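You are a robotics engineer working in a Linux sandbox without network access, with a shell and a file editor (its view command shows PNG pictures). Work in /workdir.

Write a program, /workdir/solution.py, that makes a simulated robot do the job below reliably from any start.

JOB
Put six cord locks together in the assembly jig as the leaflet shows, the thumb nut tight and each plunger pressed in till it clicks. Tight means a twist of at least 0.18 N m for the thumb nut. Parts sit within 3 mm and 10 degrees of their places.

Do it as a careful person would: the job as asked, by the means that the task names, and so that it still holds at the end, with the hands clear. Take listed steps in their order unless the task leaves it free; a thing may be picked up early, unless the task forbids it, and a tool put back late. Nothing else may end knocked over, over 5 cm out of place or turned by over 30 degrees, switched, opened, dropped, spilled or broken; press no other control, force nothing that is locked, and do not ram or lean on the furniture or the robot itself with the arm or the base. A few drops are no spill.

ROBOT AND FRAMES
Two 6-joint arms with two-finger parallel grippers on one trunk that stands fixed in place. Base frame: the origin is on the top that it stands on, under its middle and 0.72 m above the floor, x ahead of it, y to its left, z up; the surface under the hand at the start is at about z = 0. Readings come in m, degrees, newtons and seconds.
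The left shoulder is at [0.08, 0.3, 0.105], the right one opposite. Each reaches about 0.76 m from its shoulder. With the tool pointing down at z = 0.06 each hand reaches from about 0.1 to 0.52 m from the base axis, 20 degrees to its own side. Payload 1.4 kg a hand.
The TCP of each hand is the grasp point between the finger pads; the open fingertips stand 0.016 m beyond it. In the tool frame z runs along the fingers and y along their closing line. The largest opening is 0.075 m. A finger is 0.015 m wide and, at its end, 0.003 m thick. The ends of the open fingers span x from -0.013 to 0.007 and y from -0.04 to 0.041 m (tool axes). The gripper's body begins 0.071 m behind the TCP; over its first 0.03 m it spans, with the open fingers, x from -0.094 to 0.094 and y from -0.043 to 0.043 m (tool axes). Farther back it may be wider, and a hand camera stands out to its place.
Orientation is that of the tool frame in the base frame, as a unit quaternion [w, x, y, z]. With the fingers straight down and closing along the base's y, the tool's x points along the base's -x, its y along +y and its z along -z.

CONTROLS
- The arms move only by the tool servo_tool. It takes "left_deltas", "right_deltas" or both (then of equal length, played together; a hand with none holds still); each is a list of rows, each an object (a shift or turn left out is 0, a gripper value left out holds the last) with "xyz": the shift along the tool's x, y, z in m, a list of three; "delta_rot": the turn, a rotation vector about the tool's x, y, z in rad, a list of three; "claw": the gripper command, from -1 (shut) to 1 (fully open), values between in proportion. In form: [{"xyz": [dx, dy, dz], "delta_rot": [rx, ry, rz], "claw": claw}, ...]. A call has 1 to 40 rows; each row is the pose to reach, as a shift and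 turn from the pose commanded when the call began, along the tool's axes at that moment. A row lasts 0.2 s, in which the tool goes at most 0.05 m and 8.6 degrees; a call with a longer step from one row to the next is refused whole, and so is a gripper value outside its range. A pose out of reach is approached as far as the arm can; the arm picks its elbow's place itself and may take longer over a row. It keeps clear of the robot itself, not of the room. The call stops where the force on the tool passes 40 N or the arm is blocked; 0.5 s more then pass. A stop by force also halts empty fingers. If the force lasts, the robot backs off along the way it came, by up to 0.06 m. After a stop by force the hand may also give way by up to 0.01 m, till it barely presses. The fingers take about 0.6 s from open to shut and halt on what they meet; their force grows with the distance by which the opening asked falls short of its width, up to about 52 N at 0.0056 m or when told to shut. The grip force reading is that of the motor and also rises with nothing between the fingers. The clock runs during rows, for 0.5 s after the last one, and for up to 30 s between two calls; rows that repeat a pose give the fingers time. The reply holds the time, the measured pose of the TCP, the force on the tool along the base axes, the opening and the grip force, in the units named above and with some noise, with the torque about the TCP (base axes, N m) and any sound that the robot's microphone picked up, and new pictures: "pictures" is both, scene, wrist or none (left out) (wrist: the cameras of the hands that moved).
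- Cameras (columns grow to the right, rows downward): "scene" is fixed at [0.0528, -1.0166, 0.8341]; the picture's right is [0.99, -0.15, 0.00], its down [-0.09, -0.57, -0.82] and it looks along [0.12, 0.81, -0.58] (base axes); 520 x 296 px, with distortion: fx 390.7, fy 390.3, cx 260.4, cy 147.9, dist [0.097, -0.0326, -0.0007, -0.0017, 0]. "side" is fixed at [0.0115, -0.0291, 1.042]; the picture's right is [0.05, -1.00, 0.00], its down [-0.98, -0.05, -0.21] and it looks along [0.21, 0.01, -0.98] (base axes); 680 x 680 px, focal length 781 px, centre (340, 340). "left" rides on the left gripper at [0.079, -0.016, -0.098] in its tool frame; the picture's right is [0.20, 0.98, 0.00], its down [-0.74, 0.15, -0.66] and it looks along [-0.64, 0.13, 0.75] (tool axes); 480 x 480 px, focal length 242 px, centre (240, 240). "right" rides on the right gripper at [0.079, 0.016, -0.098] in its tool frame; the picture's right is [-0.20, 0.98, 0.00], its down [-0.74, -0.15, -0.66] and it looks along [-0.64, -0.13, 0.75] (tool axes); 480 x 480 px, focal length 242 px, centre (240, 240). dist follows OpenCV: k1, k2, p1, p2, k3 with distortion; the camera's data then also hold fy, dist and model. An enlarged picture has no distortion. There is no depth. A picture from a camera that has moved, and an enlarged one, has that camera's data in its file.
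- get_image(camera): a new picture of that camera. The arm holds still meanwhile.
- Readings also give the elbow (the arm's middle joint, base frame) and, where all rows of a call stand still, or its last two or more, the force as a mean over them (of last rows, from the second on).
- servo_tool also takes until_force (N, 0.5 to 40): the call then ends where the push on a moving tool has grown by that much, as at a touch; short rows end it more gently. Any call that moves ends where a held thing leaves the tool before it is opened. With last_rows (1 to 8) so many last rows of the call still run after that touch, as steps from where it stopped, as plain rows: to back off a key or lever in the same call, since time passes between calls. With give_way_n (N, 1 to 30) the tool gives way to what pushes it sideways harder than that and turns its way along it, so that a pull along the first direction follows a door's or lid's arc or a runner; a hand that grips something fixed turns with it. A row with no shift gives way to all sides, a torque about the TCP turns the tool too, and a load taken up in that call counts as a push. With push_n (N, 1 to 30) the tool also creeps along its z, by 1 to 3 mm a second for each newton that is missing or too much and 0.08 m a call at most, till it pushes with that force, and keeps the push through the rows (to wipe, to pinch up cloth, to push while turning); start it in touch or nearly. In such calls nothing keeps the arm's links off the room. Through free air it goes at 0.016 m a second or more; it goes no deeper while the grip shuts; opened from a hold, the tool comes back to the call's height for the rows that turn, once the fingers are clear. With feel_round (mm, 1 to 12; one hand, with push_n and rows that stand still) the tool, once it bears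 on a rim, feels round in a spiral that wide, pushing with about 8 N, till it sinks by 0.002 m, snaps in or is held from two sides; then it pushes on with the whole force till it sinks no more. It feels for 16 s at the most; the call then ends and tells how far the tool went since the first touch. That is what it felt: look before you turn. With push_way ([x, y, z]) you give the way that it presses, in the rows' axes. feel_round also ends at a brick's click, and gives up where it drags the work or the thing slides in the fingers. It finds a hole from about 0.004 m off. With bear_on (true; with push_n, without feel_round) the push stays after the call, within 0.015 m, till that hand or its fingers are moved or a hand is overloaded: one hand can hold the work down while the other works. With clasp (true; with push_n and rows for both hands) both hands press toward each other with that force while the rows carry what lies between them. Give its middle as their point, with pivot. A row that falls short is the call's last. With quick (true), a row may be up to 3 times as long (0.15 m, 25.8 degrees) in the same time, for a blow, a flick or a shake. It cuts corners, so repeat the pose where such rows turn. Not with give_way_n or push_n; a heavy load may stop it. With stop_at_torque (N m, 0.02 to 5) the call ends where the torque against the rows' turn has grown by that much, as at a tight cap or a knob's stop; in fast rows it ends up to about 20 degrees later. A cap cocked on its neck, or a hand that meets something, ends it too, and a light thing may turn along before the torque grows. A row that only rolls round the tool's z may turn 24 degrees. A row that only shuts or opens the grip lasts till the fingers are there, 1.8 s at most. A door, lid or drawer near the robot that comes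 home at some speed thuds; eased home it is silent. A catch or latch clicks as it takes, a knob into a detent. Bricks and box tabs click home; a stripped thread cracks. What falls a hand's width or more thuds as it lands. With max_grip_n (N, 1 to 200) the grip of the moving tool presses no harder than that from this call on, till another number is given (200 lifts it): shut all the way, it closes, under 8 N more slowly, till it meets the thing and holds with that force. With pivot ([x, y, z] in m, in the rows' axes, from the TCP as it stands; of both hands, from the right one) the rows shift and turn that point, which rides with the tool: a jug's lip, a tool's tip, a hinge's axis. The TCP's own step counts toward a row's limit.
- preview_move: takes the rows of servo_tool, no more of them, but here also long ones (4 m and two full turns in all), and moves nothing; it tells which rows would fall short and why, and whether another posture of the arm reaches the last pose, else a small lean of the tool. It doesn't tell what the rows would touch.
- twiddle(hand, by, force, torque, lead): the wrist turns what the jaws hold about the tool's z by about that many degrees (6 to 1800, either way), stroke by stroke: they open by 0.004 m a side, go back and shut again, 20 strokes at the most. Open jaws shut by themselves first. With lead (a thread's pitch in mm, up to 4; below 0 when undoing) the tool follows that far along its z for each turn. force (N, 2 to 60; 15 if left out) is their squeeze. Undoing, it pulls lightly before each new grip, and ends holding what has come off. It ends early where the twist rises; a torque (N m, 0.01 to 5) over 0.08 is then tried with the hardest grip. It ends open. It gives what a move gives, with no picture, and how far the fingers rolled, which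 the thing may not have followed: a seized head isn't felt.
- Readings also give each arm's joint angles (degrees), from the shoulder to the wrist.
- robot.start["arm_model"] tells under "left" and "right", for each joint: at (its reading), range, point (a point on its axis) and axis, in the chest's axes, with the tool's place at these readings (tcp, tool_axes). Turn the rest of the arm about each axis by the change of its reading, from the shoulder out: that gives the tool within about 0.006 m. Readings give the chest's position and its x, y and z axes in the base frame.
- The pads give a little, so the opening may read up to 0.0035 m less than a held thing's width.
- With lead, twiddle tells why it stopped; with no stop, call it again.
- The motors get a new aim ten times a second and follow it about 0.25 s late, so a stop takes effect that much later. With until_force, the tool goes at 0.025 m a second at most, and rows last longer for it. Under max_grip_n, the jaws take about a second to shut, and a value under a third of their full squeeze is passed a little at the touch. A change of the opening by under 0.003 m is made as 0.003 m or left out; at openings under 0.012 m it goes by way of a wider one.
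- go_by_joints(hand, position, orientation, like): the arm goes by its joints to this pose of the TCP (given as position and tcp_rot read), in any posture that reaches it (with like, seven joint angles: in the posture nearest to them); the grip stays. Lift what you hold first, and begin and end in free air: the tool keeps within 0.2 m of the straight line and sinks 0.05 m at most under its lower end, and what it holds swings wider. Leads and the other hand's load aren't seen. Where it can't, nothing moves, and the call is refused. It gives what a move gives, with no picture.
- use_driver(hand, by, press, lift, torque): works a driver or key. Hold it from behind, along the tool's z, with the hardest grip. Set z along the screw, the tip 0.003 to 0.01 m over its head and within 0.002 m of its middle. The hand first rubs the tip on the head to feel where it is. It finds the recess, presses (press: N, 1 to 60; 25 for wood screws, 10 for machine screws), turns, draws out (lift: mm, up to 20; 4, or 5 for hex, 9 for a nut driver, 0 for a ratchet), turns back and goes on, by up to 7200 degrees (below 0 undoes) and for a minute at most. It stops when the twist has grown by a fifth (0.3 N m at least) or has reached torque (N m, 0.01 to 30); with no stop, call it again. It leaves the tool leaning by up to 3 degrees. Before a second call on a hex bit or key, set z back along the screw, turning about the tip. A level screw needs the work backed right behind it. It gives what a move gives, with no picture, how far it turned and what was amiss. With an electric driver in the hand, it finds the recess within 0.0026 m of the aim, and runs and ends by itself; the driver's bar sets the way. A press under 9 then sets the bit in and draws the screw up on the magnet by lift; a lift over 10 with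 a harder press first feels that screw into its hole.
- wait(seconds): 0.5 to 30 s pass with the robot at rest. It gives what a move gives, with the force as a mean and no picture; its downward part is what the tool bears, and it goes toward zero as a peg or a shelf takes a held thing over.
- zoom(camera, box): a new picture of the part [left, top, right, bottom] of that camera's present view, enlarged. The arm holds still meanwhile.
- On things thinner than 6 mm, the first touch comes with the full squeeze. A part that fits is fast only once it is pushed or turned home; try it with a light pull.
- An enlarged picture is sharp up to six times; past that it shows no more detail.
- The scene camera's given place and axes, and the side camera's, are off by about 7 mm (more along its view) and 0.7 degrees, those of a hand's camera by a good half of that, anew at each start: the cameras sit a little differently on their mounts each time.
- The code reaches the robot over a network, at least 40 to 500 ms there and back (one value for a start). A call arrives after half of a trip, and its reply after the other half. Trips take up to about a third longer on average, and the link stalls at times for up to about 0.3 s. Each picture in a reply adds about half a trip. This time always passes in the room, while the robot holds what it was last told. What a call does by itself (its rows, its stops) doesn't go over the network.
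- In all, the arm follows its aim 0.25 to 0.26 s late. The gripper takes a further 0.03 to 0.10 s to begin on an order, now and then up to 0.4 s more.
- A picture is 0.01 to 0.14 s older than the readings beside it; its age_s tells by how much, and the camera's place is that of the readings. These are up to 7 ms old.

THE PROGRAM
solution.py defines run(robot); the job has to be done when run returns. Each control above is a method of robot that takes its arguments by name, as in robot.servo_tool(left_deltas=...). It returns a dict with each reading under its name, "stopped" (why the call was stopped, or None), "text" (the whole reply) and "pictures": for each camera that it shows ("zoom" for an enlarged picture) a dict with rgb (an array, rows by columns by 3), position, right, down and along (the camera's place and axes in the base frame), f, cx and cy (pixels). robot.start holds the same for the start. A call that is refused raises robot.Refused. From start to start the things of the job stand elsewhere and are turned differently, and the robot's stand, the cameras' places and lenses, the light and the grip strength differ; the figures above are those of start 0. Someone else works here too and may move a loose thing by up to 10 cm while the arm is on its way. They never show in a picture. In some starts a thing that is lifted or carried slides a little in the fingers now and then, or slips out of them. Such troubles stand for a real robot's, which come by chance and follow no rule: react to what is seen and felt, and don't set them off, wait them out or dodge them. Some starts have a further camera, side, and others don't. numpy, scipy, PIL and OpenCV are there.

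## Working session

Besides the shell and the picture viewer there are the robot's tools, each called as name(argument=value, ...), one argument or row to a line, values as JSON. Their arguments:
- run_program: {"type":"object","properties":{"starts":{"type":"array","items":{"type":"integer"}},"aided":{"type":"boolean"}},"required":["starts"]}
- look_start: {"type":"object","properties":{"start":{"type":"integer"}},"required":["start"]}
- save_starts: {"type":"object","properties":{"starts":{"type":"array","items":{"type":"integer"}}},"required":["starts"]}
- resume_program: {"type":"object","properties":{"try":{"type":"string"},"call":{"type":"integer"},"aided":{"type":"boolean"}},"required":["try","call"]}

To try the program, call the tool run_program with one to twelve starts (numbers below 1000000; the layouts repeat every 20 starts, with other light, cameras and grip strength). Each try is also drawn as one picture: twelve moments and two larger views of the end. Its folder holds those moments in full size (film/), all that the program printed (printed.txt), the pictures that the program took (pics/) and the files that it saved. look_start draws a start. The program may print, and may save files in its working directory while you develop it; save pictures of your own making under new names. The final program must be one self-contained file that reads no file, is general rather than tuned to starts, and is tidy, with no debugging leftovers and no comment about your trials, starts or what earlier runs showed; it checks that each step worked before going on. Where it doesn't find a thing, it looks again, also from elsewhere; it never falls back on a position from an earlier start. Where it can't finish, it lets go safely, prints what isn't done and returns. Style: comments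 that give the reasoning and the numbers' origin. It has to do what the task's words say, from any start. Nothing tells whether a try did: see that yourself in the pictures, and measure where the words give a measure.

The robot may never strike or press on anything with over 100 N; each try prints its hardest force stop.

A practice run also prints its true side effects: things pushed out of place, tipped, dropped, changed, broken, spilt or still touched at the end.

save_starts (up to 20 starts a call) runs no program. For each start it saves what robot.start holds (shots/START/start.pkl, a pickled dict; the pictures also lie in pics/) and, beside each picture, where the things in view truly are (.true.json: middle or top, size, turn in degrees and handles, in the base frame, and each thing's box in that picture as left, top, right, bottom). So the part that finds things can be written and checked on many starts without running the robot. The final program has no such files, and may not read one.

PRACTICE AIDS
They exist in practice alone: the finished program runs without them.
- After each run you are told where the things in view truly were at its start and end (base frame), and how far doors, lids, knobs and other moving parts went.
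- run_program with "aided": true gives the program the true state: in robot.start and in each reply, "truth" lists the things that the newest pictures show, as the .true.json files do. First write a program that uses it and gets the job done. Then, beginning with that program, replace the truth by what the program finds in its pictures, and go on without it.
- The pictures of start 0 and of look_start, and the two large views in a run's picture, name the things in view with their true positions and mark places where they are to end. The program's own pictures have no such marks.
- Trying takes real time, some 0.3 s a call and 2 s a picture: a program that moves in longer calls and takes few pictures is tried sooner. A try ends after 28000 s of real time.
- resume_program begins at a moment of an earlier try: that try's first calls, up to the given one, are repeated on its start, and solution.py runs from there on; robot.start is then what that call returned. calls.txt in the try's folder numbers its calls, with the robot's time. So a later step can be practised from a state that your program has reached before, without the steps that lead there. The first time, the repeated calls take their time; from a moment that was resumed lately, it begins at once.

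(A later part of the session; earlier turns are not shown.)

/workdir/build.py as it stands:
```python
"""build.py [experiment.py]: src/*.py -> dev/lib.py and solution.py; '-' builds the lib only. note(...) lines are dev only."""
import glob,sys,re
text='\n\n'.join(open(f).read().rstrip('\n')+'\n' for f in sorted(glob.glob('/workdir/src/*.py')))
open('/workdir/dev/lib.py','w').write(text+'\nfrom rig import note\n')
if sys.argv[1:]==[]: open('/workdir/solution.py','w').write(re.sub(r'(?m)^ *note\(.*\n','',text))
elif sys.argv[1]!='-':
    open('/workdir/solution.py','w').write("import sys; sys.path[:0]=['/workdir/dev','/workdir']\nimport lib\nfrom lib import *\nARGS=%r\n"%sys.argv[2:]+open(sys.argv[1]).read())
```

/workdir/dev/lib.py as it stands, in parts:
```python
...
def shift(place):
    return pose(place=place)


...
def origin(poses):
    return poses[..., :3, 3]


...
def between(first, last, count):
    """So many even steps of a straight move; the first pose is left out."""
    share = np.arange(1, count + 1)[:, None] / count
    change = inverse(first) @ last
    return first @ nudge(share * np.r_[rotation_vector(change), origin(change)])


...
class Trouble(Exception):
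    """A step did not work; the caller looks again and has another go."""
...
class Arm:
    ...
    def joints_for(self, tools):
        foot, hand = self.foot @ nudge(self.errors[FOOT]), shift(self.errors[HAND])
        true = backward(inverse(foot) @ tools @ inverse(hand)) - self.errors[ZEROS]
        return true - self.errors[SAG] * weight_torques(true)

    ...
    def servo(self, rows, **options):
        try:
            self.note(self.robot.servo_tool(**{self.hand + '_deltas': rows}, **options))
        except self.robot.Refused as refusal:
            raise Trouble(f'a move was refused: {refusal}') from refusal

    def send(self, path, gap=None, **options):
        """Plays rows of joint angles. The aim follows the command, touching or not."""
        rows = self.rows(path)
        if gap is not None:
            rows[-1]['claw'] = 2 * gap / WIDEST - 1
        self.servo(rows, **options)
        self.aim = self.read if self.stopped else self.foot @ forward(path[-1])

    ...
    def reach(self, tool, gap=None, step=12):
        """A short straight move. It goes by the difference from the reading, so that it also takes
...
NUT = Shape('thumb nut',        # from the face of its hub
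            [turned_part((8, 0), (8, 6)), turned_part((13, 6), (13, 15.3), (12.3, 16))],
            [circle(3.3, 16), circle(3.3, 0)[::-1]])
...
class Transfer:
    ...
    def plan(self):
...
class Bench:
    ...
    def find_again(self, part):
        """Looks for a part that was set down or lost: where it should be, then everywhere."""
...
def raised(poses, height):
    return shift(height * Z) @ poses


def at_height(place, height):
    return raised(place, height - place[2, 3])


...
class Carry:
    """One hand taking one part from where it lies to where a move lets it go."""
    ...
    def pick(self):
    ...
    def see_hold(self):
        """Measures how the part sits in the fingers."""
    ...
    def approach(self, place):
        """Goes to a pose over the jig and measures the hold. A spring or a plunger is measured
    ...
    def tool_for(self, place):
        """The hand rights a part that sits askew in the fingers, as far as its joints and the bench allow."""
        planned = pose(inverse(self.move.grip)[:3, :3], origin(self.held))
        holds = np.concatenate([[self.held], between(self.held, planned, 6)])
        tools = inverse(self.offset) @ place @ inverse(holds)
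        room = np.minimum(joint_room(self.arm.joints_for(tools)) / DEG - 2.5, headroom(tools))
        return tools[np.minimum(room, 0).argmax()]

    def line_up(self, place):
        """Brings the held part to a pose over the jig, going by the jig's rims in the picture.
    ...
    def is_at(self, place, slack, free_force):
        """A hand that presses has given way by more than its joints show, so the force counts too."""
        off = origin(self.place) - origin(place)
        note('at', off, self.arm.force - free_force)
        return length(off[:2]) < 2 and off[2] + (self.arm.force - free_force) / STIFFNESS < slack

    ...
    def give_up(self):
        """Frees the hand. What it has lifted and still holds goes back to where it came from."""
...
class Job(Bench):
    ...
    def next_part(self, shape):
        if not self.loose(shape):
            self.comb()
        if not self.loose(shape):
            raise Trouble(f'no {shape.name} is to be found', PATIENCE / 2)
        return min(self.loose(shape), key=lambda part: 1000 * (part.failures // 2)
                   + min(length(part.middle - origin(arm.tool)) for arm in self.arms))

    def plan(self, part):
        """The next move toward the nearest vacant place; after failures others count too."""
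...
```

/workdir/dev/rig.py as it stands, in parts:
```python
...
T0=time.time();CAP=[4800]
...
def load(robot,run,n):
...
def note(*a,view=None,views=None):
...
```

run_program(
  starts=[131200,142301,153402,164503,175604,186705,197806,208907,219008,230109,241210,252311],
)

```text
start 131200: the program ran to its end; ended at 1826 s after 1362 calls; force stops 0; side effects: none; picture: runs/068_start131200/film.png
truly, at the start (base frame, m): keeper bar middle [0.39, 0.098, 0.006], turned -90.0 degrees; cord lock ball middle [0.442, 0.092, 0.01], turned -42.0 degrees; small spring middle [0.445, 0.021, 0.005], turned -56.0 degrees; cord lock ball middle [0.205, 0.182, 0.01], turned 73.0 degrees; small spring middle [0.33, 0.102, 0.01], turned -83.0 degrees; cord lock ball middle [0.233, 0.309, 0.01], turned 35.0 degrees; small spring middle [0.467, -0.262, 0.005], turned -94.0 degrees; cord lock ball middle [0.191, 0.134, 0.009], turned 77.0 degrees; cord lock ball middle [0.337, -0.031, 0.01], turned -153.0 degrees; cord lock ball middle [0.394, -0.177, 0.01], turned -115.0 degrees; thumb nut middle [0.242, -0.21, 0.008], turned 103.0 degrees; loose plunger middle [0.148, 0.219, 0.006], turned -16.0 degrees; loose plunger middle [0.264, -0.024, 0.006], turned 167.0 degrees; loose plunger middle [0.419, -0.069, 0.006], turned 51.0 degrees; loose plunger middle [0.164, -0.045, 0.006], turned 70.0 degrees; loose plunger middle [0.42, -0.233, 0.006], turned 146.0 degrees
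truly, at the end (base frame, m): keeper bar middle [0.22, -0.028, 0.024], turned -90.0 degrees; cord lock ball middle [0.22, -0.101, 0.019], turned -91.0 degrees; small spring middle [0.221, 0.014, 0.016], turned -17.0 degrees; cord lock ball middle [0.22, 0.013, 0.019], turned 89.0 degrees; small spring middle [0.22, 0.078, 0.016], turned -60.0 degrees; cord lock ball middle [0.22, 0.077, 0.019], turned -90.0 degrees; small spring middle [0.22, -0.068, 0.016], turned -125.0 degrees; cord lock ball middle [0.22, 0.045, 0.019], turned 88.0 degrees; cord lock ball middle [0.22, -0.069, 0.019], turned -91.0 degrees; cord lock ball middle [0.22, -0.133, 0.019], turned -91.0 degrees; thumb nut middle [0.22, -0.028, 0.038], turned 104.0 degrees; loose plunger middle [0.22, 0.013, 0.032], turned 89.0 degrees; loose plunger middle [0.22, 0.077, 0.032], turned -91.0 degrees; loose plunger middle [0.22, 0.045, 0.032], turned 88.0 degrees; loose plunger middle [0.22, -0.133, 0.032], turned 89.0 degrees; loose plunger middle [0.22, -0.069, 0.032], turned -92.0 degrees
Having another go: the thumb nut doesn't go in.
All six cord locks are put together.

start 142301: the program ran to its end; ended at 1815 s after 1262 calls; force stops 0; side effects: none; picture: runs/068_start142301/film.png
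truly, at the start (base frame, m): keeper bar middle [0.389, 0.211, 0.006], turned -93.0 degrees; cord lock ball middle [0.259, 0.164, 0.01], turned 113.0 degrees; small spring middle [0.34, 0.144, 0.005], turned 58.0 degrees; cord lock ball middle [0.229, 0.436, 0.01], turned -37.0 degrees; small spring middle [0.268, -0.057, 0.005], turned -143.0 degrees; cord lock ball middle [0.419, -0.084, 0.01], turned 97.0 degrees; cord lock ball middle [0.201, 0.306, 0.01], turned -63.0 degrees; small spring middle [0.105, -0.171, 0.005], turned -156.0 degrees; cord lock ball middle [0.414, 0.012, 0.01], turned -132.0 degrees; small spring middle [0.447, 0.176, 0.005], turned 165.0 degrees; cord lock ball middle [0.409, -0.031, 0.01], turned -67.0 degrees; small spring middle [0.445, -0.051, 0.005], turned 141.0 degrees; thumb nut middle [0.232, -0.116, 0.008], turned -80.0 degrees; loose plunger middle [0.317, -0.202, 0.006], turned 110.0 degrees; loose plunger middle [0.44, -0.144, 0.006], turned 19.0 degrees; loose plunger middle [0.129, 0.041, 0.006], turned -63.0 degrees
truly, at the end (base frame, m): keeper bar middle [0.22, 0.072, 0.024], turned 90.0 degrees; cord lock ball middle [0.22, 0.145, 0.019], turned 90.0 degrees; small spring middle [0.221, 0.145, 0.016], turned -32.0 degrees; cord lock ball middle [0.22, 0.113, 0.019], turned -90.0 degrees; small spring middle [0.22, -0.033, 0.016], turned -131.0 degrees; cord lock ball middle [0.22, -0.033, 0.019], turned 91.0 degrees; small spring middle [0.221, -0.002, 0.016], turned -110.0 degrees; cord lock ball middle [0.22, -0.001, 0.019], turned -90.0 degrees; small spring middle [0.221, 0.176, 0.016], turned -18.0 degrees; cord lock ball middle [0.22, 0.031, 0.019], turned 87.0 degrees; small spring middle [0.221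, 0.032, 0.016], turned 95.0 degrees; thumb nut middle [0.22, 0.072, 0.038], turned -5.0 degrees; loose plunger middle [0.22, -0.001, 0.032], turned 90.0 degrees; loose plunger middle [0.22, 0.031, 0.032], turned -93.0 degrees; loose plunger middle [0.22, 0.145, 0.032], turned -90.0 degrees; loose plunger middle [0.22, 0.177, 0.032], turned 90.0 degrees
All six cord locks are put together.

start 153402: the program ran to its end; ended at 1748 s after 1327 calls; force stops 0; side effects: none; picture: runs/068_start153402/film.png
truly, at the start (base frame, m): keeper bar middle [0.462, 0.114, 0.006], turned -96.0 degrees; cord lock ball middle [0.331, 0.308, 0.01], turned -6.0 degrees; small spring middle [0.499, -0.184, 0.005], turned 24.0 degrees; cord lock ball middle [0.419, 0.317, 0.01], turned -26.0 degrees; cord lock ball middle [0.225, 0.009, 0.01], turned -60.0 degrees; cord lock ball middle [0.312, -0.071, 0.01], turned -101.0 degrees; small spring middle [0.208, -0.094, 0.005], turned -77.0 degrees; cord lock ball middle [0.177, 0.234, 0.01], turned -104.0 degrees; small spring middle [0.479, -0.088, 0.005], turned 140.0 degrees; cord lock ball middle [0.22, 0.128, 0.01], turned -86.0 degrees; small spring middle [0.433, -0.046, 0.005], turned 15.0 degrees; thumb nut middle [0.129, -0.107, 0.008], turned 111.0 degrees; loose plunger middle [0.335, 0.027, 0.006], turned 1.0 degrees; loose plunger middle [0.127, -0.168, 0.006], turned -128.0 degrees; loose plunger middle [0.212, -0.032, 0.006], turned -7.0 degrees; loose plunger middle [0.459, -0.131, 0.006], turned 45.0 degrees
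truly, at the end (base frame, m): keeper bar middle [0.27, 0.022, 0.024], turned 90.0 degrees; cord lock ball middle [0.27, 0.095, 0.019], turned -92.0 degrees; cord lock ball middle [0.27, -0.051, 0.019], turned -89.0 degrees; cord lock ball middle [0.27, -0.019, 0.019], turned -92.0 degrees; cord lock ball middle [0.27, -0.083, 0.019], turned 91.0 degrees; small spring middle [0.27, -0.082, 0.016], turned -137.0 degrees; cord lock ball middle [0.27, 0.063, 0.019], turned -90.0 degrees; small spring middle [0.271, 0.062, 0.016], turned -171.0 degrees; cord lock ball middle [0.27, 0.127, 0.019], turned -92.0 degrees; small spring middle [0.27, -0.02, 0.016], turned 166.0 degrees; thumb nut middle [0.27, 0.022, 0.038], turned -24.0 degrees; loose plunger middle [0.27, 0.127, 0.032], turned 88.0 degrees; loose plunger middle [0.27, 0.063, 0.032], turned -90.0 degrees; loose plunger middle [0.27, 0.095, 0.032], turned -92.0 degrees; loose plunger middle [0.27, -0.019, 0.032], turned -92.0 degrees; loose plunger middle [0.27, -0.051, 0.032], turned -87.0 degrees
All six cord locks are put together.

start 164503: the program ran to its end; ended at 2178 s after 1299 calls; force stops 0; side effects: none; picture: runs/068_start164503/film.png
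truly, at the start (base frame, m): keeper bar middle [0.44, 0.148, 0.006], turned -90.0 degrees; cord lock ball middle [0.373, 0.017, 0.01], turned -128.0 degrees; cord lock ball middle [0.499, 0.163, 0.01], turned 68.0 degrees; small spring middle [0.499, -0.029, 0.005], turned -162.0 degrees; cord lock ball middle [0.324, -0.055, 0.01], turned -90.0 degrees; cord lock ball middle [0.384, 0.343, 0.01], turned -12.0 degrees; cord lock ball middle [0.312, 0.079, 0.01], turned -140.0 degrees; cord lock ball middle [0.231, 0.099, 0.01], turned 46.0 degrees; small spring middle [0.466, -0.178, 0.005], turned -130.0 degrees; thumb nut middle [0.134, -0.199, 0.008], turned 28.0 degrees; loose plunger middle [0.173, 0.027, 0.006], turned -79.0 degrees; loose plunger middle [0.49, -0.096, 0.006], turned 90.0 degrees; loose plunger middle [0.218, -0.082, 0.006], turned 154.0 degrees; loose plunger middle [0.396, 0.152, 0.006], turned -76.0 degrees; loose plunger middle [0.294, -0.191, 0.006], turned -11.0 degrees; loose plunger middle [0.192, -0.138, 0.006], turned -48.0 degrees
truly, at the end (base frame, m): keeper bar middle [0.27, 0.022, 0.024], turned 90.0 degrees; cord lock ball middle [0.27, -0.083, 0.019], turned 92.0 degrees; cord lock ball middle [0.27, -0.019, 0.019], turned 91.0 degrees; small spring middle [0.27, -0.018, 0.016], turned 126.0 degrees; cord lock ball middle [0.27, -0.051, 0.019], turned -89.0 degrees; cord lock ball middle [0.27, 0.127, 0.019], turned -92.0 degrees; cord lock ball middle [0.27, 0.063, 0.019], turned 89.0 degrees; cord lock ball middle [0.27, 0.095, 0.019], turned 89.0 degrees; small spring middle [0.27, -0.083, 0.016], turned -156.0 degrees; thumb nut middle [0.27, 0.022, 0.038], turned -47.0 degrees; loose plunger middle [0.27, 0.063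, 0.032], turned 89.0 degrees; loose plunger middle [0.27, -0.019, 0.032], turned -89.0 degrees; loose plunger middle [0.27, -0.051, 0.032], turned -89.0 degrees; loose plunger middle [0.27, 0.127, 0.032], turned 88.0 degrees; loose plunger middle [0.27, -0.083, 0.032], turned 92.0 degrees; loose plunger middle [0.27, 0.095, 0.032], turned -91.0 degrees
Having another go: the fingers don't have the plunger.
All six cord locks are put together.

start 175604: the program ran to its end; ended at 2115 s after 1395 calls; force stops 0; side effects: none; picture: runs/068_start175604/film.png
truly, at the start (base frame, m): keeper bar middle [0.44, 0.248, 0.006], turned -90.0 degrees; cord lock ball middle [0.393, 0.165, 0.01], turned 54.0 degrees; small spring middle [0.331, -0.087, 0.005], turned -86.0 degrees; cord lock ball middle [0.334, 0.474, 0.01], turned -109.0 degrees; cord lock ball middle [0.307, 0.106, 0.01], turned 22.0 degrees; small spring middle [0.488, 0.085, 0.005], turned -123.0 degrees; cord lock ball middle [0.139, 0.371, 0.01], turned 141.0 degrees; cord lock ball middle [0.436, 0.009, 0.009], turned 88.0 degrees; small spring middle [0.499, 0.128, 0.005], turned 173.0 degrees; cord lock ball middle [0.229, 0.051, 0.01], turned -14.0 degrees; small spring middle [0.485, -0.048, 0.005], turned -88.0 degrees; thumb nut middle [0.465, -0.097, 0.008], turned 13.0 degrees; loose plunger middle [0.219, -0.059, 0.006], turned -73.0 degrees; loose plunger middle [0.165, -0.015, 0.006], turned 38.0 degrees; loose plunger middle [0.1, 0.147, 0.006], turned 109.0 degrees; loose plunger middle [0.492, 0.293, 0.006], turned -68.0 degrees
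truly, at the end (base frame, m): keeper bar middle [0.27, 0.122, 0.024], turned 90.0 degrees; cord lock ball middle [0.27, 0.163, 0.019], turned 88.0 degrees; small spring middle [0.27, 0.016, 0.016], turned 14.0 degrees; cord lock ball middle [0.27, 0.195, 0.019], turned 88.0 degrees; cord lock ball middle [0.27, 0.081, 0.019], turned -90.0 degrees; cord lock ball middle [0.27, 0.227, 0.019], turned -91.0 degrees; cord lock ball middle [0.27, 0.017, 0.019], turned 90.0 degrees; small spring middle [0.27, 0.194, 0.016], turned -144.0 degrees; cord lock ball middle [0.27, 0.049, 0.019], turned -91.0 degrees; small spring middle [0.27, 0.226, 0.016], turned 31.0 degrees; thumb nut middle [0.27, 0.122, 0.038], turned 101.0 degrees; loose plunger middle [0.27, 0.049, 0.032], turned 89.0 degrees; loose plunger middle [0.27, 0.081, 0.032], turned 90.0 degrees; loose plunger middle [0.27, 0.227, 0.032], turned 89.0 degrees; loose plunger middle [0.27, 0.195, 0.032], turned 88.0 degrees; loose plunger middle [0.27, 0.163, 0.032], turned -92.0 degrees
Having another go: the spring has slid in the fingers.
Having another go: something is in the way of the right hand.
Having another go: the fingers don't have the plunger.
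All six cord locks are put together.

start 186705: the program ran to its end; ended at 2063 s after 1211 calls; force stops 0; side effects: none; picture: runs/068_start186705/film.png
truly, at the start (base frame, m): keeper bar middle [0.431, 0.219, 0.006], turned -90.0 degrees; cord lock ball middle [0.199, 0.1, 0.01], turned 65.0 degrees; cord lock ball middle [0.495, 0.066, 0.01], turned 85.0 degrees; small spring middle [0.193, -0.009, 0.005], turned 92.0 degrees; cord lock ball middle [0.197, 0.188, 0.01], turned -75.0 degrees; cord lock ball middle [0.493, 0.161, 0.01], turned 41.0 degrees; small spring middle [0.121, 0.126, 0.005], turned 61.0 degrees; cord lock ball middle [0.2, 0.282, 0.01], turned 54.0 degrees; small spring middle [0.233, 0.049, 0.005], turned 177.0 degrees; cord lock ball middle [0.323, -0.029, 0.01], turned -115.0 degrees; small spring middle [0.493, -0.083, 0.005], turned 76.0 degrees; thumb nut middle [0.195, 0.047, 0.008], turned 79.0 degrees; loose plunger middle [0.284, 0.26, 0.006], turned -178.0 degrees; loose plunger middle [0.218, -0.22, 0.006], turned 140.0 degrees; loose plunger middle [0.459, -0.127, 0.006], turned 100.0 degrees; loose plunger middle [0.494, -0.19, 0.006], turned -34.0 degrees
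truly, at the end (base frame, m): keeper bar middle [0.27, 0.023, 0.024], turned 90.0 degrees; cord lock ball middle [0.27, 0.096, 0.019], turned 88.0 degrees; cord lock ball middle [0.27, -0.05, 0.019], turned -90.0 degrees; small spring middle [0.27, -0.019, 0.016], turned 17.0 degrees; cord lock ball middle [0.27, 0.128, 0.019], turned -92.0 degrees; cord lock ball middle [0.27, -0.082, 0.019], turned -91.0 degrees; small spring middle [0.27, 0.095, 0.016], turned -19.0 degrees; cord lock ball middle [0.27, 0.064, 0.019], turned -91.0 degrees; small spring middle [0.27, 0.064, 0.016], turned -107.0 degrees; cord lock ball middle [0.27, -0.018, 0.019], turned -90.0 degrees; small spring middle [0.271, -0.05, 0.016], turned 29.0 degrees; thumb nut middle [0.27, 0.023, 0.038], turned 44.0 degrees; loose plunger middle [0.27, 0.128, 0.032], turned 88.0 degrees; loose plunger middle [0.27, -0.082, 0.032], turned 89.0 degrees; loose plunger middle [0.27, -0.05, 0.032], turned -89.0 degrees; loose plunger middle [0.27, 0.064, 0.032], turned -91.0 degrees
Having another go: the ball hasn't stayed as it was put.
Having another go: the thumb nut doesn't go in.
All six cord locks are put together.

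start 197806: the program ran to its end; ended at 1586 s after 1199 calls; force stops 0; side effects: none; picture: runs/068_start197806/film.png
truly, at the start (base frame, m): keeper bar middle [0.465, 0.068, 0.006], turned -87.0 degrees; cord lock ball middle [0.196, 0.295, 0.01], turned 89.0 degrees; small spring middle [0.518, -0.144, 0.005], turned -97.0 degrees; cord lock ball middle [0.355, 0.436, 0.01], turned 101.0 degrees; small spring middle [0.417, 0.196, 0.005], turned 83.0 degrees; cord lock ball middle [0.422, 0.369, 0.01], turned -98.0 degrees; cord lock ball middle [0.457, 0.29, 0.01], turned 85.0 degrees; small spring middle [0.409, 0.138, 0.005], turned 174.0 degrees; cord lock ball middle [0.471, 0.247, 0.01], turned 130.0 degrees; cord lock ball middle [0.432, -0.129, 0.01], turned -89.0 degrees; thumb nut middle [0.154, -0.046, 0.008], turned -67.0 degrees; loose plunger middle [0.174, 0.156, 0.006], turned -90.0 degrees; loose plunger middle [0.168, -0.106, 0.006], turned 41.0 degrees; loose plunger middle [0.205, -0.115, 0.006], turned -80.0 degrees; loose plunger middle [0.234, 0.17, 0.006], turned 41.0 degrees; loose plunger middle [0.253, -0.13, 0.006], turned 159.0 degrees
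truly, at the end (base frame, m): keeper bar middle [0.27, 0.122, 0.024], turned -90.0 degrees; cord lock ball middle [0.27, 0.227, 0.019], turned 89.0 degrees; small spring middle [0.27, 0.227, 0.016], turned 14.0 degrees; cord lock ball middle [0.27, 0.049, 0.019], turned 89.0 degrees; small spring middle [0.271, 0.196, 0.016], turned -112.0 degrees; cord lock ball middle [0.27, 0.081, 0.019], turned 90.0 degrees; cord lock ball middle [0.27, 0.195, 0.019], turned -90.0 degrees; small spring middle [0.27, 0.163, 0.016], turned 10.0 degrees; cord lock ball middle [0.27, 0.163, 0.019], turned 90.0 degrees; cord lock ball middle [0.27, 0.017, 0.019], turned -91.0 degrees; thumb nut middle [0.27, 0.122, 0.038], turned 156.0 degrees; loose plunger middle [0.27, 0.163, 0.032], turned 91.0 degrees; loose plunger middle [0.27, 0.049, 0.032], turned -91.0 degrees; loose plunger middle [0.27, 0.081, 0.032], turned -90.0 degrees; loose plunger middle [0.27, 0.227, 0.032], turned 89.0 degrees; loose plunger middle [0.27, 0.017, 0.032], turned -91.0 degrees
Having another go: a part has slipped out of the left hand.
All six cord locks are put together.

start 208907: the program ran to its end; ended at 2025 s after 1394 calls; force stops 0; side effects: none; picture: runs/068_start208907/film.png
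truly, at the start (base frame, m): keeper bar middle [0.44, 0.148, 0.006], turned -90.0 degrees; cord lock ball middle [0.311, 0.053, 0.01], turned 68.0 degrees; cord lock ball middle [0.343, 0.38, 0.01], turned -151.0 degrees; cord lock ball middle [0.474, -0.021, 0.01], turned -96.0 degrees; small spring middle [0.443, -0.215, 0.005], turned 127.0 degrees; cord lock ball middle [0.225, 0.29, 0.01], turned -93.0 degrees; cord lock ball middle [0.218, 0.03, 0.01], turned 176.0 degrees; cord lock ball middle [0.455, -0.113, 0.01], turned -152.0 degrees; small spring middle [0.503, -0.12, 0.005], turned 31.0 degrees; thumb nut middle [0.13, 0.049, 0.008], turned 103.0 degrees; loose plunger middle [0.195, -0.101, 0.006], turned -30.0 degrees; loose plunger middle [0.206, -0.026, 0.006], turned 119.0 degrees; loose plunger middle [0.498, 0.084, 0.006], turned 54.0 degrees; loose plunger middle [0.155, -0.214, 0.006], turned -148.0 degrees; loose plunger middle [0.289, -0.157, 0.006], turned -102.0 degrees; loose plunger middle [0.377, 0.033, 0.006], turned 173.0 degrees
truly, at the end (base frame, m): keeper bar middle [0.27, 0.022, 0.024], turned -90.0 degrees; cord lock ball middle [0.27, 0.096, 0.019], turned -91.0 degrees; cord lock ball middle [0.27, -0.051, 0.019], turned 90.0 degrees; cord lock ball middle [0.27, -0.019, 0.019], turned -90.0 degrees; cord lock ball middle [0.27, 0.127, 0.019], turned 90.0 degrees; cord lock ball middle [0.27, 0.063, 0.019], turned 88.0 degrees; cord lock ball middle [0.27, -0.083, 0.019], turned -90.0 degrees; small spring middle [0.271, -0.017, 0.016], turned 16.0 degrees; thumb nut middle [0.27, 0.022, 0.038], turned 75.0 degrees; loose plunger middle [0.27, -0.083, 0.032], turned -89.0 degrees; loose plunger middle [0.27, -0.019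, 0.032], turned -93.0 degrees; loose plunger middle [0.27, 0.063, 0.032], turned 88.0 degrees; loose plunger middle [0.27, 0.096, 0.032], turned -91.0 degrees; loose plunger middle [0.27, -0.051, 0.032], turned 88.0 degrees; loose plunger middle [0.27, 0.127, 0.032], turned 90.0 degrees; sample tube middle [0.245, -0.351, 0.033], turned -31.0 degrees
Having another go: the thumb nut doesn't go in.
Having another go: the thumb nut doesn't go in.
Having another go: the thumb nut doesn't go in.
Having another go: the thumb nut doesn't go in.
Having another go: the thumb nut doesn't go in.
All six cord locks are put together.

start 219008: the program ran to its end; ended at 1881 s after 1322 calls; force stops 0; side effects: none; picture: runs/068_start219008/film.png
truly, at the start (base frame, m): keeper bar middle [0.431, 0.173, 0.006], turned -94.0 degrees; cord lock ball middle [0.288, 0.272, 0.01], turned 92.0 degrees; cord lock ball middle [0.491, 0.153, 0.01], turned -6.0 degrees; cord lock ball middle [0.352, 0.294, 0.01], turned 133.0 degrees; cord lock ball middle [0.323, -0.101, 0.01], turned 74.0 degrees; cord lock ball middle [0.186, -0.143, 0.01], turned 135.0 degrees; small spring middle [0.496, -0.174, 0.005], turned -9.0 degrees; cord lock ball middle [0.307, 0.09, 0.01], turned -131.0 degrees; thumb nut middle [0.109, -0.139, 0.008], turned 117.0 degrees; loose plunger middle [0.298, 0.202, 0.006], turned 172.0 degrees; loose plunger middle [0.453, 0.008, 0.006], turned -166.0 degrees; loose plunger middle [0.247, -0.168, 0.006], turned -1.0 degrees; loose plunger middle [0.187, 0.035, 0.006], turned -120.0 degrees; loose plunger middle [0.442, -0.054, 0.006], turned -118.0 degrees; loose plunger middle [0.199, -0.082, 0.006], turned -87.0 degrees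; sample tube middle [0.377, -0.282, 0.033], turned 47.0 degrees
truly, at the end (base frame, m): keeper bar middle [0.27, 0.022, 0.024], turned 90.0 degrees; cord lock ball middle [0.27, 0.127, 0.019], turned -91.0 degrees; cord lock ball middle [0.27, -0.018, 0.019], turned -90.0 degrees; cord lock ball middle [0.27, 0.064, 0.019], turned 89.0 degrees; cord lock ball middle [0.27, -0.083, 0.019], turned 91.0 degrees; cord lock ball middle [0.27, -0.051, 0.019], turned -90.0 degrees; cord lock ball middle [0.27, 0.095, 0.019], turned 88.0 degrees; thumb nut middle [0.27, 0.022, 0.038], turned 128.0 degrees; loose plunger middle [0.27, 0.127, 0.032], turned 89.0 degrees; loose plunger middle [0.27, -0.018, 0.032], turned 89.0 degrees; loose plunger middle [0.27, -0.083, 0.032], turned 91.0 degrees; loose plunger middle [0.27, 0.095, 0.032], turned 88.0 degrees; loose plunger middle [0.27, 0.064, 0.032], turned 89.0 degrees; loose plunger middle [0.27, -0.051, 0.032], turned -90.0 degrees; sample tube middle [0.245, -0.351, 0.033], turned -31.0 degrees; sample tube middle [0.245, -0.282, 0.033], turned 141.0 degrees
Having another go: the spring isn't where it was.
All six cord locks are put together.

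start 230109: the program ran to its end; ended at 1915 s after 1152 calls; force stops 0; side effects: none; picture: runs/068_start230109/film.png
truly, at the start (base frame, m): keeper bar middle [0.44, 0.248, 0.006], turned -90.0 degrees; cord lock ball middle [0.196, 0.238, 0.01], turned -35.0 degrees; small spring middle [0.32, 0.239, 0.005], turned 78.0 degrees; cord lock ball middle [0.194, 0.315, 0.01], turned 47.0 degrees; cord lock ball middle [0.24, 0.382, 0.01], turned -103.0 degrees; small spring middle [0.439, -0.128, 0.005], turned 19.0 degrees; cord lock ball middle [0.398, 0.152, 0.01], turned 90.0 degrees; cord lock ball middle [0.222, -0.119, 0.01], turned -174.0 degrees; cord lock ball middle [0.493, 0.204, 0.01], turned -42.0 degrees; thumb nut middle [0.456, 0.041, 0.008], turned 157.0 degrees; loose plunger middle [0.397, 0.241, 0.006], turned 51.0 degrees; loose plunger middle [0.329, 0.136, 0.006], turned 27.0 degrees; loose plunger middle [0.304, -0.001, 0.006], turned 82.0 degrees; loose plunger middle [0.22, -0.005, 0.006], turned -53.0 degrees; loose plunger middle [0.32, 0.175, 0.006], turned 117.0 degrees; loose plunger middle [0.513, -0.134, 0.006], turned -179.0 degrees
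truly, at the end (base frame, m): keeper bar middle [0.27, 0.122, 0.024], turned 90.0 degrees; cord lock ball middle [0.27, 0.228, 0.019], turned -90.0 degrees; cord lock ball middle [0.27, 0.196, 0.019], turned -90.0 degrees; cord lock ball middle [0.27, 0.081, 0.019], turned 89.0 degrees; cord lock ball middle [0.27, 0.164, 0.019], turned 91.0 degrees; cord lock ball middle [0.27, 0.018, 0.019], turned -90.0 degrees; cord lock ball middle [0.27, 0.049, 0.019], turned -89.0 degrees; thumb nut middle [0.27, 0.123, 0.038], turned -14.0 degrees; loose plunger middle [0.27, 0.164, 0.032], turned 91.0 degrees; loose plunger middle [0.27, 0.196, 0.032], turned 90.0 degrees; loose plunger middle [0.27, 0.018, 0.032], turned 90.0 degrees; loose plunger middle [0.27, 0.049, 0.032], turned -89.0 degrees; loose plunger middle [0.27, 0.228, 0.032], turned 89.0 degrees; loose plunger middle [0.27, 0.081, 0.032], turned -91.0 degrees; sample tube middle [0.245, -0.251, 0.033], turned -31.0 degrees; sample tube middle [0.311, -0.251, 0.033], turned 0.0 degrees
All six cord locks are put together.

start 241210: the program ran to its end; ended at 1596 s after 1273 calls; force stops 0; side effects: none; picture: runs/068_start241210/film.png
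truly, at the start (base frame, m): keeper bar middle [0.483, 0.28, 0.006], turned 90.0 degrees; cord lock ball middle [0.147, 0.147, 0.01], turned 175.0 degrees; cord lock ball middle [0.493, 0.095, 0.01], turned -173.0 degrees; small spring middle [0.492, 0.026, 0.005], turned -46.0 degrees; cord lock ball middle [0.31, 0.187, 0.01], turned 127.0 degrees; cord lock ball middle [0.429, 0.181, 0.01], turned -73.0 degrees; small spring middle [0.503, -0.098, 0.005], turned 23.0 degrees; cord lock ball middle [0.291, 0.281, 0.01], turned 91.0 degrees; small spring middle [0.43, 0.112, 0.005], turned 134.0 degrees; cord lock ball middle [0.173, -0.064, 0.01], turned 175.0 degrees; small spring middle [0.092, -0.101, 0.005], turned -17.0 degrees; thumb nut middle [0.196, 0.104, 0.008], turned -138.0 degrees; loose plunger middle [0.429, 0.277, 0.006], turned -114.0 degrees; loose plunger middle [0.49, -0.14, 0.006], turned -155.0 degrees; loose plunger middle [0.143, 0.033, 0.006], turned -133.0 degrees; loose plunger middle [0.256, -0.131, 0.006], turned -156.0 degrees
truly, at the end (base frame, m): keeper bar middle [0.27, 0.073, 0.024], turned -90.0 degrees; cord lock ball middle [0.27, 0.113, 0.019], turned 90.0 degrees; cord lock ball middle [0.27, 0.0, 0.019], turned 89.0 degrees; small spring middle [0.27, -0.002, 0.016], turned 16.0 degrees; cord lock ball middle [0.27, 0.146, 0.019], turned 91.0 degrees; cord lock ball middle [0.27, 0.031, 0.019], turned -90.0 degrees; small spring middle [0.271, 0.146, 0.016], turned 125.0 degrees; cord lock ball middle [0.27, 0.178, 0.019], turned -90.0 degrees; small spring middle [0.269, 0.114, 0.016], turned -136.0 degrees; cord lock ball middle [0.27, -0.032, 0.019], turned -90.0 degrees; small spring middle [0.27, -0.033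, 0.016], turned 49.0 degrees; thumb nut middle [0.27, 0.072, 0.038], turned -88.0 degrees; loose plunger middle [0.27, 0.178, 0.032], turned 91.0 degrees; loose plunger middle [0.27, 0.031, 0.032], turned -90.0 degrees; loose plunger middle [0.27, -0.032, 0.032], turned 92.0 degrees; loose plunger middle [0.27, 0.146, 0.032], turned -89.0 degrees
All six cord locks are put together.

start 252311: the program ran to its end; ended at 1668 s after 1248 calls; force stops 0; side effects: none; picture: runs/068_start252311/film.png
truly, at the start (base frame, m): keeper bar middle [0.44, 0.148, 0.006], turned -90.0 degrees; cord lock ball middle [0.307, 0.104, 0.01], turned 173.0 degrees; small spring middle [0.496, 0.088, 0.005], turned -96.0 degrees; cord lock ball middle [0.499, 0.267, 0.01], turned 146.0 degrees; small spring middle [0.37, 0.138, 0.01], turned -22.0 degrees; cord lock ball middle [0.328, 0.053, 0.01], turned -110.0 degrees; small spring middle [0.487, -0.171, 0.005], turned 123.0 degrees; cord lock ball middle [0.204, 0.002, 0.01], turned 157.0 degrees; small spring middle [0.498, 0.131, 0.005], turned -155.0 degrees; cord lock ball middle [0.218, 0.213, 0.01], turned 65.0 degrees; cord lock ball middle [0.259, 0.282, 0.01], turned 72.0 degrees; small spring middle [0.488, 0.003, 0.005], turned -56.0 degrees; thumb nut middle [0.168, -0.086, 0.008], turned 40.0 degrees; loose plunger middle [0.09, 0.011, 0.006], turned 162.0 degrees; loose plunger middle [0.125, -0.092, 0.006], turned -95.0 degrees; loose plunger middle [0.17, -0.193, 0.006], turned -22.0 degrees
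truly, at the end (base frame, m): keeper bar middle [0.27, 0.022, 0.024], turned -90.0 degrees; cord lock ball middle [0.27, 0.095, 0.019], turned 88.0 degrees; small spring middle [0.271, 0.094, 0.016], turned -49.0 degrees; cord lock ball middle [0.27, -0.083, 0.019], turned 91.0 degrees; small spring middle [0.27, 0.127, 0.016], turned 21.0 degrees; cord lock ball middle [0.27, 0.127, 0.019], turned 90.0 degrees; small spring middle [0.27, -0.083, 0.016], turned 95.0 degrees; cord lock ball middle [0.27, -0.019, 0.019], turned -90.0 degrees; small spring middle [0.271, -0.051, 0.016], turned 24.0 degrees; cord lock ball middle [0.27, -0.051, 0.019], turned -90.0 degrees; cord lock ball middle [0.27, 0.063, 0.019], turned -90.0 degrees; small spring middle [0.27, -0.019, 0.016], turned 12.0 degrees; thumb nut middle [0.27, 0.022, 0.038], turned 147.0 degrees; loose plunger middle [0.27, -0.083, 0.032], turned 90.0 degrees; loose plunger middle [0.27, 0.127, 0.032], turned -90.0 degrees; loose plunger middle [0.27, 0.095, 0.032], turned -92.0 degrees
All six cord locks are put together.
```

```bash
cd /workdir && cat src/f_calib.py | sed -n '/def locate/,$p'; for f in runs/05[78]_*/log.txt runs/065_*/log.txt; do awk -v f=$(basename $(dirname $f)) '/ move /{n=($3=="thumb")} n&&/ move /{m=$0} n&&/ line /{l=$0;c++} n&&/ hold /{h0=h;h=$0} n&&/ at /{split(m,a," "); gsub(/ +/," ",l); gsub(/ +/," ",h); gsub(/ +/," ",$0); print f, (m~/left/?"L":"R"), c, l, "|", h, "|", $0; c=0}' $f; done | sed 's/\[ /[/g; s/ \]/]/g; s/_start/ /' | python3 -c "
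import sys,re
for l in sys.stdin:
    p=l.split('|');n=[[float(x) for x in re.findall(r'-?\d+\.?\d*(?:e[-+]\d+)?',q)] for q in p]
    w=l.split()
    ok=n[2][3]+n[2][4]/3<3.5 and (n[2][1]**2+n[2][2]**2)<4
    print('ok ' if ok else 'BAD',w[0],w[1],w[2],int(n[2][0]),'line',n[0][4:6],'hold',n[1][1:6],'at',n[2][1:])
" | sort -s -k1,1
```

```text
    def locate(self, view):
        """Sets a whole picture right by the fixtures' rims in it, and returns that correction."""
        pale, camera, places = paleness(view), view.camera, flat(*self.places.T)
        pivot, change = shift(carry(view.tool, TIP * Z)[0]), np.zeros(7)

        def correction(seven):
            return turn(Z, seven[6], origin(view.arm.foot)) @ pivot @ nudge(seven[:6]) @ inverse(pivot)

        for reach in (4, 3, 2):
            rows = self.match_rims(view, pale, reach)
            points = carry(places[rows[:, 0].astype(int)], rows[:, None, 1:4])[:, 0]

            def misfits(seven):
                view.camera = correction(seven) @ camera
                off = ((view.pixels(points) - rows[:, 4:6]) * rows[:, 6:8]).sum(1)
                return (off + self.blooms[self.arms.index(view.arm)]) / (reach / 6)

            change = solve(misfits, change, np.zeros(7), np.r_[[.2 * DEG] * 3, [.5] * 3, YAW_PLAY])
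            view.camera = correction(change) @ camera
        return correction(change)
BAD 057 5042 L 2423 line [-0.08, 0.21] hold [24.4, 0.75, -0.01, -0.02, -0.0] at [-0.05, 0.41, 4.66, 14.9]
BAD 057 5063 R 493 line [-0.22, 0.21] hold [25.0, 0.78, 0.01, -0.0, 0.0] at [-0.44, -1.35, 4.63, 13.9]
BAD 057 5093 R 381 line [0.1, 0.34] hold [24.2, 0.52, -0.11, 0.01, -0.01] at [1.28, -0.29, 7.42, 18.2]
BAD 057 5093 R 422 line [0.08, -0.52] hold [24.4, 0.59, -0.08, -0.01, -0.01] at [0.07, -0.01, 7.36, 17.5]
BAD 058 633302 L 603 line [-0.97, 0.13] hold [24.2, 0.66, -0.01, 0.02, -0.0] at [-0.43, 0.71, 3.85, 12.3]
BAD 058 655504 L 604 line [-0.47, -0.38] hold [25.0, 0.77, 0.02, -0.02, 0.0] at [-1.09, 1.03, 4.63, 15.8]
BAD 058 733211 R 513 line [-0.3, -0.37] hold [24.9, 0.59, 0.03, -0.0, 0.0] at [-1.26, -0.82, 4.34, 11.8]
BAD 065 7039 R 399 line [-0.03, 0.09] hold [24.5, 0.66, -0.89, -0.2, -0.07] at [0.8, 0.38, 6.35, 22.9]
BAD 065 7054 R 499 line [-0.06, 0.34] hold [24.5, 0.73, 0.02, -0.01, 0.0] at [-1.1, -0.86, 4.24, 10.5]
BAD 065 7071 R 505 line [0.65, -0.56] hold [24.4, 0.58, 0.03, -0.03, 0.0] at [0.04, -1.82, 4.46, 14.7]
BAD 065 7094 R 438 line [1.27, 0.39] hold [24.5, 0.82, -0.01, -0.04, -0.0] at [0.42, -0.81, 4.28, 15.4]
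BAD 065 7094 R 480 line [-0.5, 0.25] hold [24.8, 0.69, -0.02, 0.02, -0.0] at [-0.66, -0.63, 4.02, 12.9]
BAD 065 7094 R 510 line [-0.11, -0.28] hold [24.5, 0.62, 0.0, -0.01, 0.0] at [1.17, -0.22, 3.79, 9.9]
BAD 065 8 R 445 line [0.5, -0.29] hold [24.8, 0.73, -0.01, 0.01, -0.0] at [-1.45, -1.08, 4.55, 13.5]
ok  057 5042 L 2451 line [-0.08, 0.21] hold [24.8, 0.85, 0.16, -0.01, 0.01] at [-0.37, 0.02, -1.07, 1.0]
ok  057 5045 L 1221 line [-0.46, 0.07] hold [24.6, 0.73, -0.0, 0.01, -0.0] at [0.29, 0.01, 0.66, -0.9]
ok  057 5048 L 834 line [-0.11, 0.39] hold [24.5, 0.79, 0.08, -0.04, 0.01] at [-0.06, -0.38, -1.85, -1.3]
ok  057 5063 R 535 line [0.25, -0.38] hold [24.3, 0.84, 0.19, 0.06, 0.02] at [0.22, -0.34, -0.74, 3.0]
ok  057 5069 L 405 line [0.12, 0.48] hold [24.6, 0.82, 0.4, 0.02, 0.03] at [-0.11, 0.29, -0.99, 4.0]
ok  057 5074 R 421 line [0.44, -0.4] hold [25.0, 0.81, -0.03, 0.02, -0.0] at [-0.33, 0.85, -1.2, 1.6]
ok  057 5090 L 335 line [0.49, 0.04] hold [24.8, 0.8, 0.39, -0.04, 0.03] at [0.67, 0.7, -1.15, -0.8]
ok  057 5093 R 455 line [-0.28, 0.13] hold [24.4, 0.72, -0.09, -0.03, -0.01] at [0.3, -0.66, 2.28, 0.5]
ok  057 5097 R 442 line [-0.28, -0.25] hold [24.5, 0.74, -0.02, 0.03, -0.0] at [0.81, 0.02, -0.06, 0.4]
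ok  057 5111 R 1156 line [-0.39, 0.15] hold [24.8, 0.83, 0.03, -0.01, 0.0] at [0.04, 0.64, -0.73, 5.3]
ok  057 5112 L 818 line [0.39, -0.14] hold [24.8, 0.85, 0.21, 0.01, 0.02] at [0.91, 0.69, 0.04, 1.8]
ok  058 610100 R 489 line [-0.66, 0.73] hold [25.0, 0.83, 0.05, 0.02, 0.0] at [-1.18, 0.7, -0.8, 2.1]
ok  058 622201 R 432 line [0.15, -0.36] hold [24.6, 0.79, 0.05, -0.0, 0.0] at [-0.02, 0.49, -0.67, 5.5]
ok  058 633302 L 642 line [-0.44, -0.19] hold [24.2, 0.82, 0.16, -0.01, 0.01] at [0.22, -0.53, -1.17, 0.3]
ok  058 644403 R 428 line [-0.28, -0.41] hold [24.8, 0.61, -0.01, 0.02, -0.0] at [0.33, 0.28, -0.78, 2.6]
ok  058 655504 L 636 line [0.5, 0.31] hold [25.0, 0.81, 0.17, -0.02, 0.01] at [0.17, -0.29, -1.14, 0.1]
ok  058 666605 L 384 line [-0.07, 0.48] hold [25.0, 0.63, 0.06, 0.0, 0.0] at [0.75, -0.67, -1.4, 1.8]
ok  058 677706 L 323 line [0.21, 0.07] hold [24.5, 0.59, 0.2, -0.05, 0.02] at [-0.08, 0.23, -1.03, 1.4]
ok  058 688807 L 461 line [0.25, 0.48] hold [24.3, 0.8, 0.13, 0.01, 0.01] at [0.67, -0.85, -1.56, 1.1]
ok  058 699908 R 375 line [0.47, 0.06] hold [24.8, 0.8, 0.09, 0.03, 0.01] at [0.7, 0.29, -0.69, 5.5]
ok  058 711009 L 341 line [-0.29, -0.03] hold [24.5, 0.83, 0.11, -0.0, 0.01] at [0.5, 1.39, -0.58, 2.6]
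ok  058 722110 L 842 line [0.11, 0.51] hold [24.8, 0.88, 0.21, -0.04, 0.02] at [0.03, -0.52, -1.39, 1.2]
ok  058 733211 R 562 line [0.1, -0.58] hold [24.9, 0.75, -0.02, -0.02, -0.0] at [-0.05, 0.32, -0.36, 1.3]
ok  065 7004 L 578 line [0.27, 0.12] hold [24.6, 0.8, 0.36, -0.05, 0.03] at [0.07, 0.48, -0.5, 2.5]
ok  065 7006 L 352 line [0.17, 0.03] hold [24.5, 0.77, -0.0, 0.0, -0.0] at [0.23, -1.15, -1.99, 4.5]
ok  065 7039 R 440 line [0.63, -0.7] hold [24.8, 0.82, -0.01, -0.0, -0.0] at [-0.14, 0.19, -0.58, -0.4]
ok  065 7045 L 438 line [-0.11, 0.13] hold [24.6, 0.84, -0.27, 0.0, -0.02] at [-0.25, -0.32, -0.75, 5.8]
ok  065 7053 R 382 line [0.14, -0.28] hold [24.5, 0.78, 0.09, 0.0, 0.01] at [0.13, -0.8, -0.65, 4.3]
ok  065 7054 L 627 line [-0.17, 0.39] hold [24.8, 0.77, 0.35, -0.06, 0.03] at [-0.83, -0.03, -0.28, 1.1]
ok  065 7071 L 557 line [0.5, 0.13] hold [24.8, 0.81, 0.16, -0.02, 0.01] at [0.51, -0.19, -1.47, -0.6]
ok  065 7094 R 560 line [0.27, 0.53] hold [24.5, 0.75, 0.13, 0.04, 0.01] at [0.3, 0.8, -1.34, 2.1]
ok  065 7095 R 355 line [0.39, 0.13] hold [24.5, 0.7, 0.12, -0.02, 0.01] at [0.05, -0.93, 0.29, 6.2]
ok  065 8 R 500 line [0.58, 0.59] hold [24.6, 0.79, 0.08, 0.03, 0.01] at [0.3, 0.75, -1.17, 1.9]
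ok  065 800003 R 468 line [0.34, -0.06] hold [25.0, 0.84, 0.11, 0.01, 0.01] at [0.77, -0.81, -0.89, -1.0]
ok  065 900016 R 445 line [0.33, -0.37] hold [24.6, 0.81, -0.01, -0.0, -0.0] at [0.54, 0.55, -0.03, 1.5]
```

```bash
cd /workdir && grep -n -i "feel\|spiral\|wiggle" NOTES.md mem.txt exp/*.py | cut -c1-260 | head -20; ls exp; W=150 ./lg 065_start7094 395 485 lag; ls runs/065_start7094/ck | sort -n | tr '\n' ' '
```

```text
exp/e2.py:18:        if C.lower(m.release)>3: C.feel_round(m.release,8,2)
drop.py
e1.py
e2.py
e3.py
full.py
insp.py
lean.py
mouth.py
p1.py
p2.py
prev.py
surv.py
396 hold 35.70 1.00 [0.05 0.2 0.59] [-0.29 0.01 0.03]
399 line [-0.95 0.48 -2.1 ] [0.36 0.31 -0.24]
401 line [-0.19 -0.34 -0.23] [0.1 -0.02 0.01]
402 at [0.33 -0.58 0.61] 2.70
407 bar 1.00 [0.58 -0.42 -0.34 0.41 -0.42 -1.07]
407 move thumb nut [133.44 -142.08 8. ] 3.04 right True [-0. 0. 1.]
411 track 0.96 0.66 [-1.03 1.31 0.02]
413 track 0.95 0.67 [0.17 0.11 0.01]
417 track 0.93 0.73 [0.46 -0.05 0.02]
417 down [-0.07 -0.36 0.46]
421 hold 24.50 0.76 [0.34 -0.19 0.02] [0.01 -0.05 0. ]
424 line [0.55 -0.57 0.46] [-0.24 0.14 0.17]
426 line [0.08 -0.49 -2.07] [-0.09 -0.03 -0.25]
428 line [0.06 0.88 -1.16] [0.08 -0.06 -0.19]
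430 line [0.77 0.52 -1.1 ] [0.08 -0.04 -0.17]
432 line [0.58 -0.73 -0.09] [0.15 -0.09 -0.25]
434 line [0.81 -0.54 0.2 ] [0.06 -0.15 0.13]
436 line [1.27 0.39 0.28] [0.14 -0.17 0.01]
438 hold 24.50 0.82 [-0.01 -0.04 -0. ] [0.02 -0.05 0. ]
438 at [0.42 -0.81 4.28] 15.40
448 measure 0.04 [-1.52 -0.69 2.9 ] [-0. 0. -0.]
451 inspect [132.59 -141.88 11.58] 0.00 ('thumb nut', ([131.65, -141.76, 8. ]), (0.0), np.float64(0.51))
451 TROUBLE the thumb nut doesn't go in
451 move thumb nut [131.65 -141.76 8. ] 3.18 right True [0. 0. 1.]
454 track 0.96 0.69 [-0.2 0.6 0.01]
459 track 0.96 0.79 [0.66 0.01 0.04]
461 track 0.96 0.78 [0.03 -0.07 -0. ]
461 down [-0.46 -0.12 -0.37]
465 hold 24.80 0.74 [0.08 -0.27 0. ] [0.02 -0.05 0. ]
468 line [1.04 -1.46 -0.04] [-0.42 -0.01 -0.09]
470 line [0.02 -0.94 -0.66] [0.02 0.19 -0.07]
472 line [-0.64 -0.12 -0.39] [0.14 0.1 -0.02]
474 line [-0.63 -0.02 -0.39] [0.14 0.1 -0.02]
476 line [-0.64 -0.05 -0.36] [0.15 0.11 -0.01]
478 line [-0.5 0.25 0.18] [0.11 0.15 -0.05]
480 hold 24.80 0.69 [-0.02 0.02 -0. ] [0.02 -0.06 0. ]
480 at [-0.66 -0.63 4.02] 12.90
158.pkl 181.pkl 209.pkl 238.pkl 272.pkl 310.pkl 359.pkl 407.pkl 451.pkl 493.pkl 523.pkl 565.pkl 672.pkl 703.pkl 725.pkl 753.pkl 783.pkl 827.pkl 866.pkl 900.pkl 928.pkl 959.pkl 991.pkl 1006.pkl 1041.pkl 1071.pkl 1086.pkl 1109.pkl 1134.pkl 1154.pkl 1184.pkl 1218.pkl 1242.pkl 1259.pkl 1290.pkl 1321.pkl 1349.pkl 1381.pkl 1401.pkl 1424.pkl 1448.pkl 1465.pkl 
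```

```bash
cd /workdir && cat > exp/nut.py <<'E'
from rig import *
def run(robot):
    B=load(robot,'065_start7094',407);rng=np.random.default_rng(1);hand=None;res={}
    for k in range(48):
        S='ABCD'[k%4]
        if k%4==0: a=rng.uniform(0,6.28);bias=.7*np.array([np.cos(a),np.sin(a),0])
        try:
            if hand is None:
                part=B.next_part(NUT);part.failures=0;hand=Carry(B,part,B.plan(part));hand.pick()
            arm,goal=hand.arm,hand.move.release
            hand.approach(raised(goal,22));hand.line_up(raised(shift(bias)@goal,10));f=arm.force
            end=raised(hand.tool_for(shift(bias)@goal),-1.5)
            if S=='A': arm.send(arm.joints_for(between(arm.tool,end,10)))
            elif S in 'BC':
                t=np.linspace(0,np.pi,41)[1:];w=(1.5 if S=='B' else 2.5)*np.sin(t)[:,None]*np.c_[np.cos(12*t),np.sin(12*t),0*t]
                arm.send(arm.joints_for(shift(w)@between(arm.tool,end,40)))
            else:
                arm.send(arm.joints_for(between(arm.tool,raised(end,8),3)))
                arm.servo([{}]*3,push_n=4,feel_round=3);arm.aim=arm.read
                note('feel',arm.reply['text'].split('\n')[-1][:250],origin(hand.place)-origin(goal))
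                arm.send(arm.joints_for(between(arm.tool,at_height(arm.tool,end[2,3]),5)))
            hand.see_hold();ok=hand.is_at(goal,3.5,f)
            res.setdefault(S,[]).append(int(ok));note('RES',S,ok,bias)
            arm.reach(raised(arm.tool,22))
            if not ok: raise Trouble('no')
        except Trouble as e:
            note('trouble',e)
            with suppress(Trouble): hand.give_up()
            B.find_again(hand.part);hand=None
        if time.time()-T0>3000: break
    print(res)
E
python3 build.py exp/nut.py
```

```text
(no output)
```

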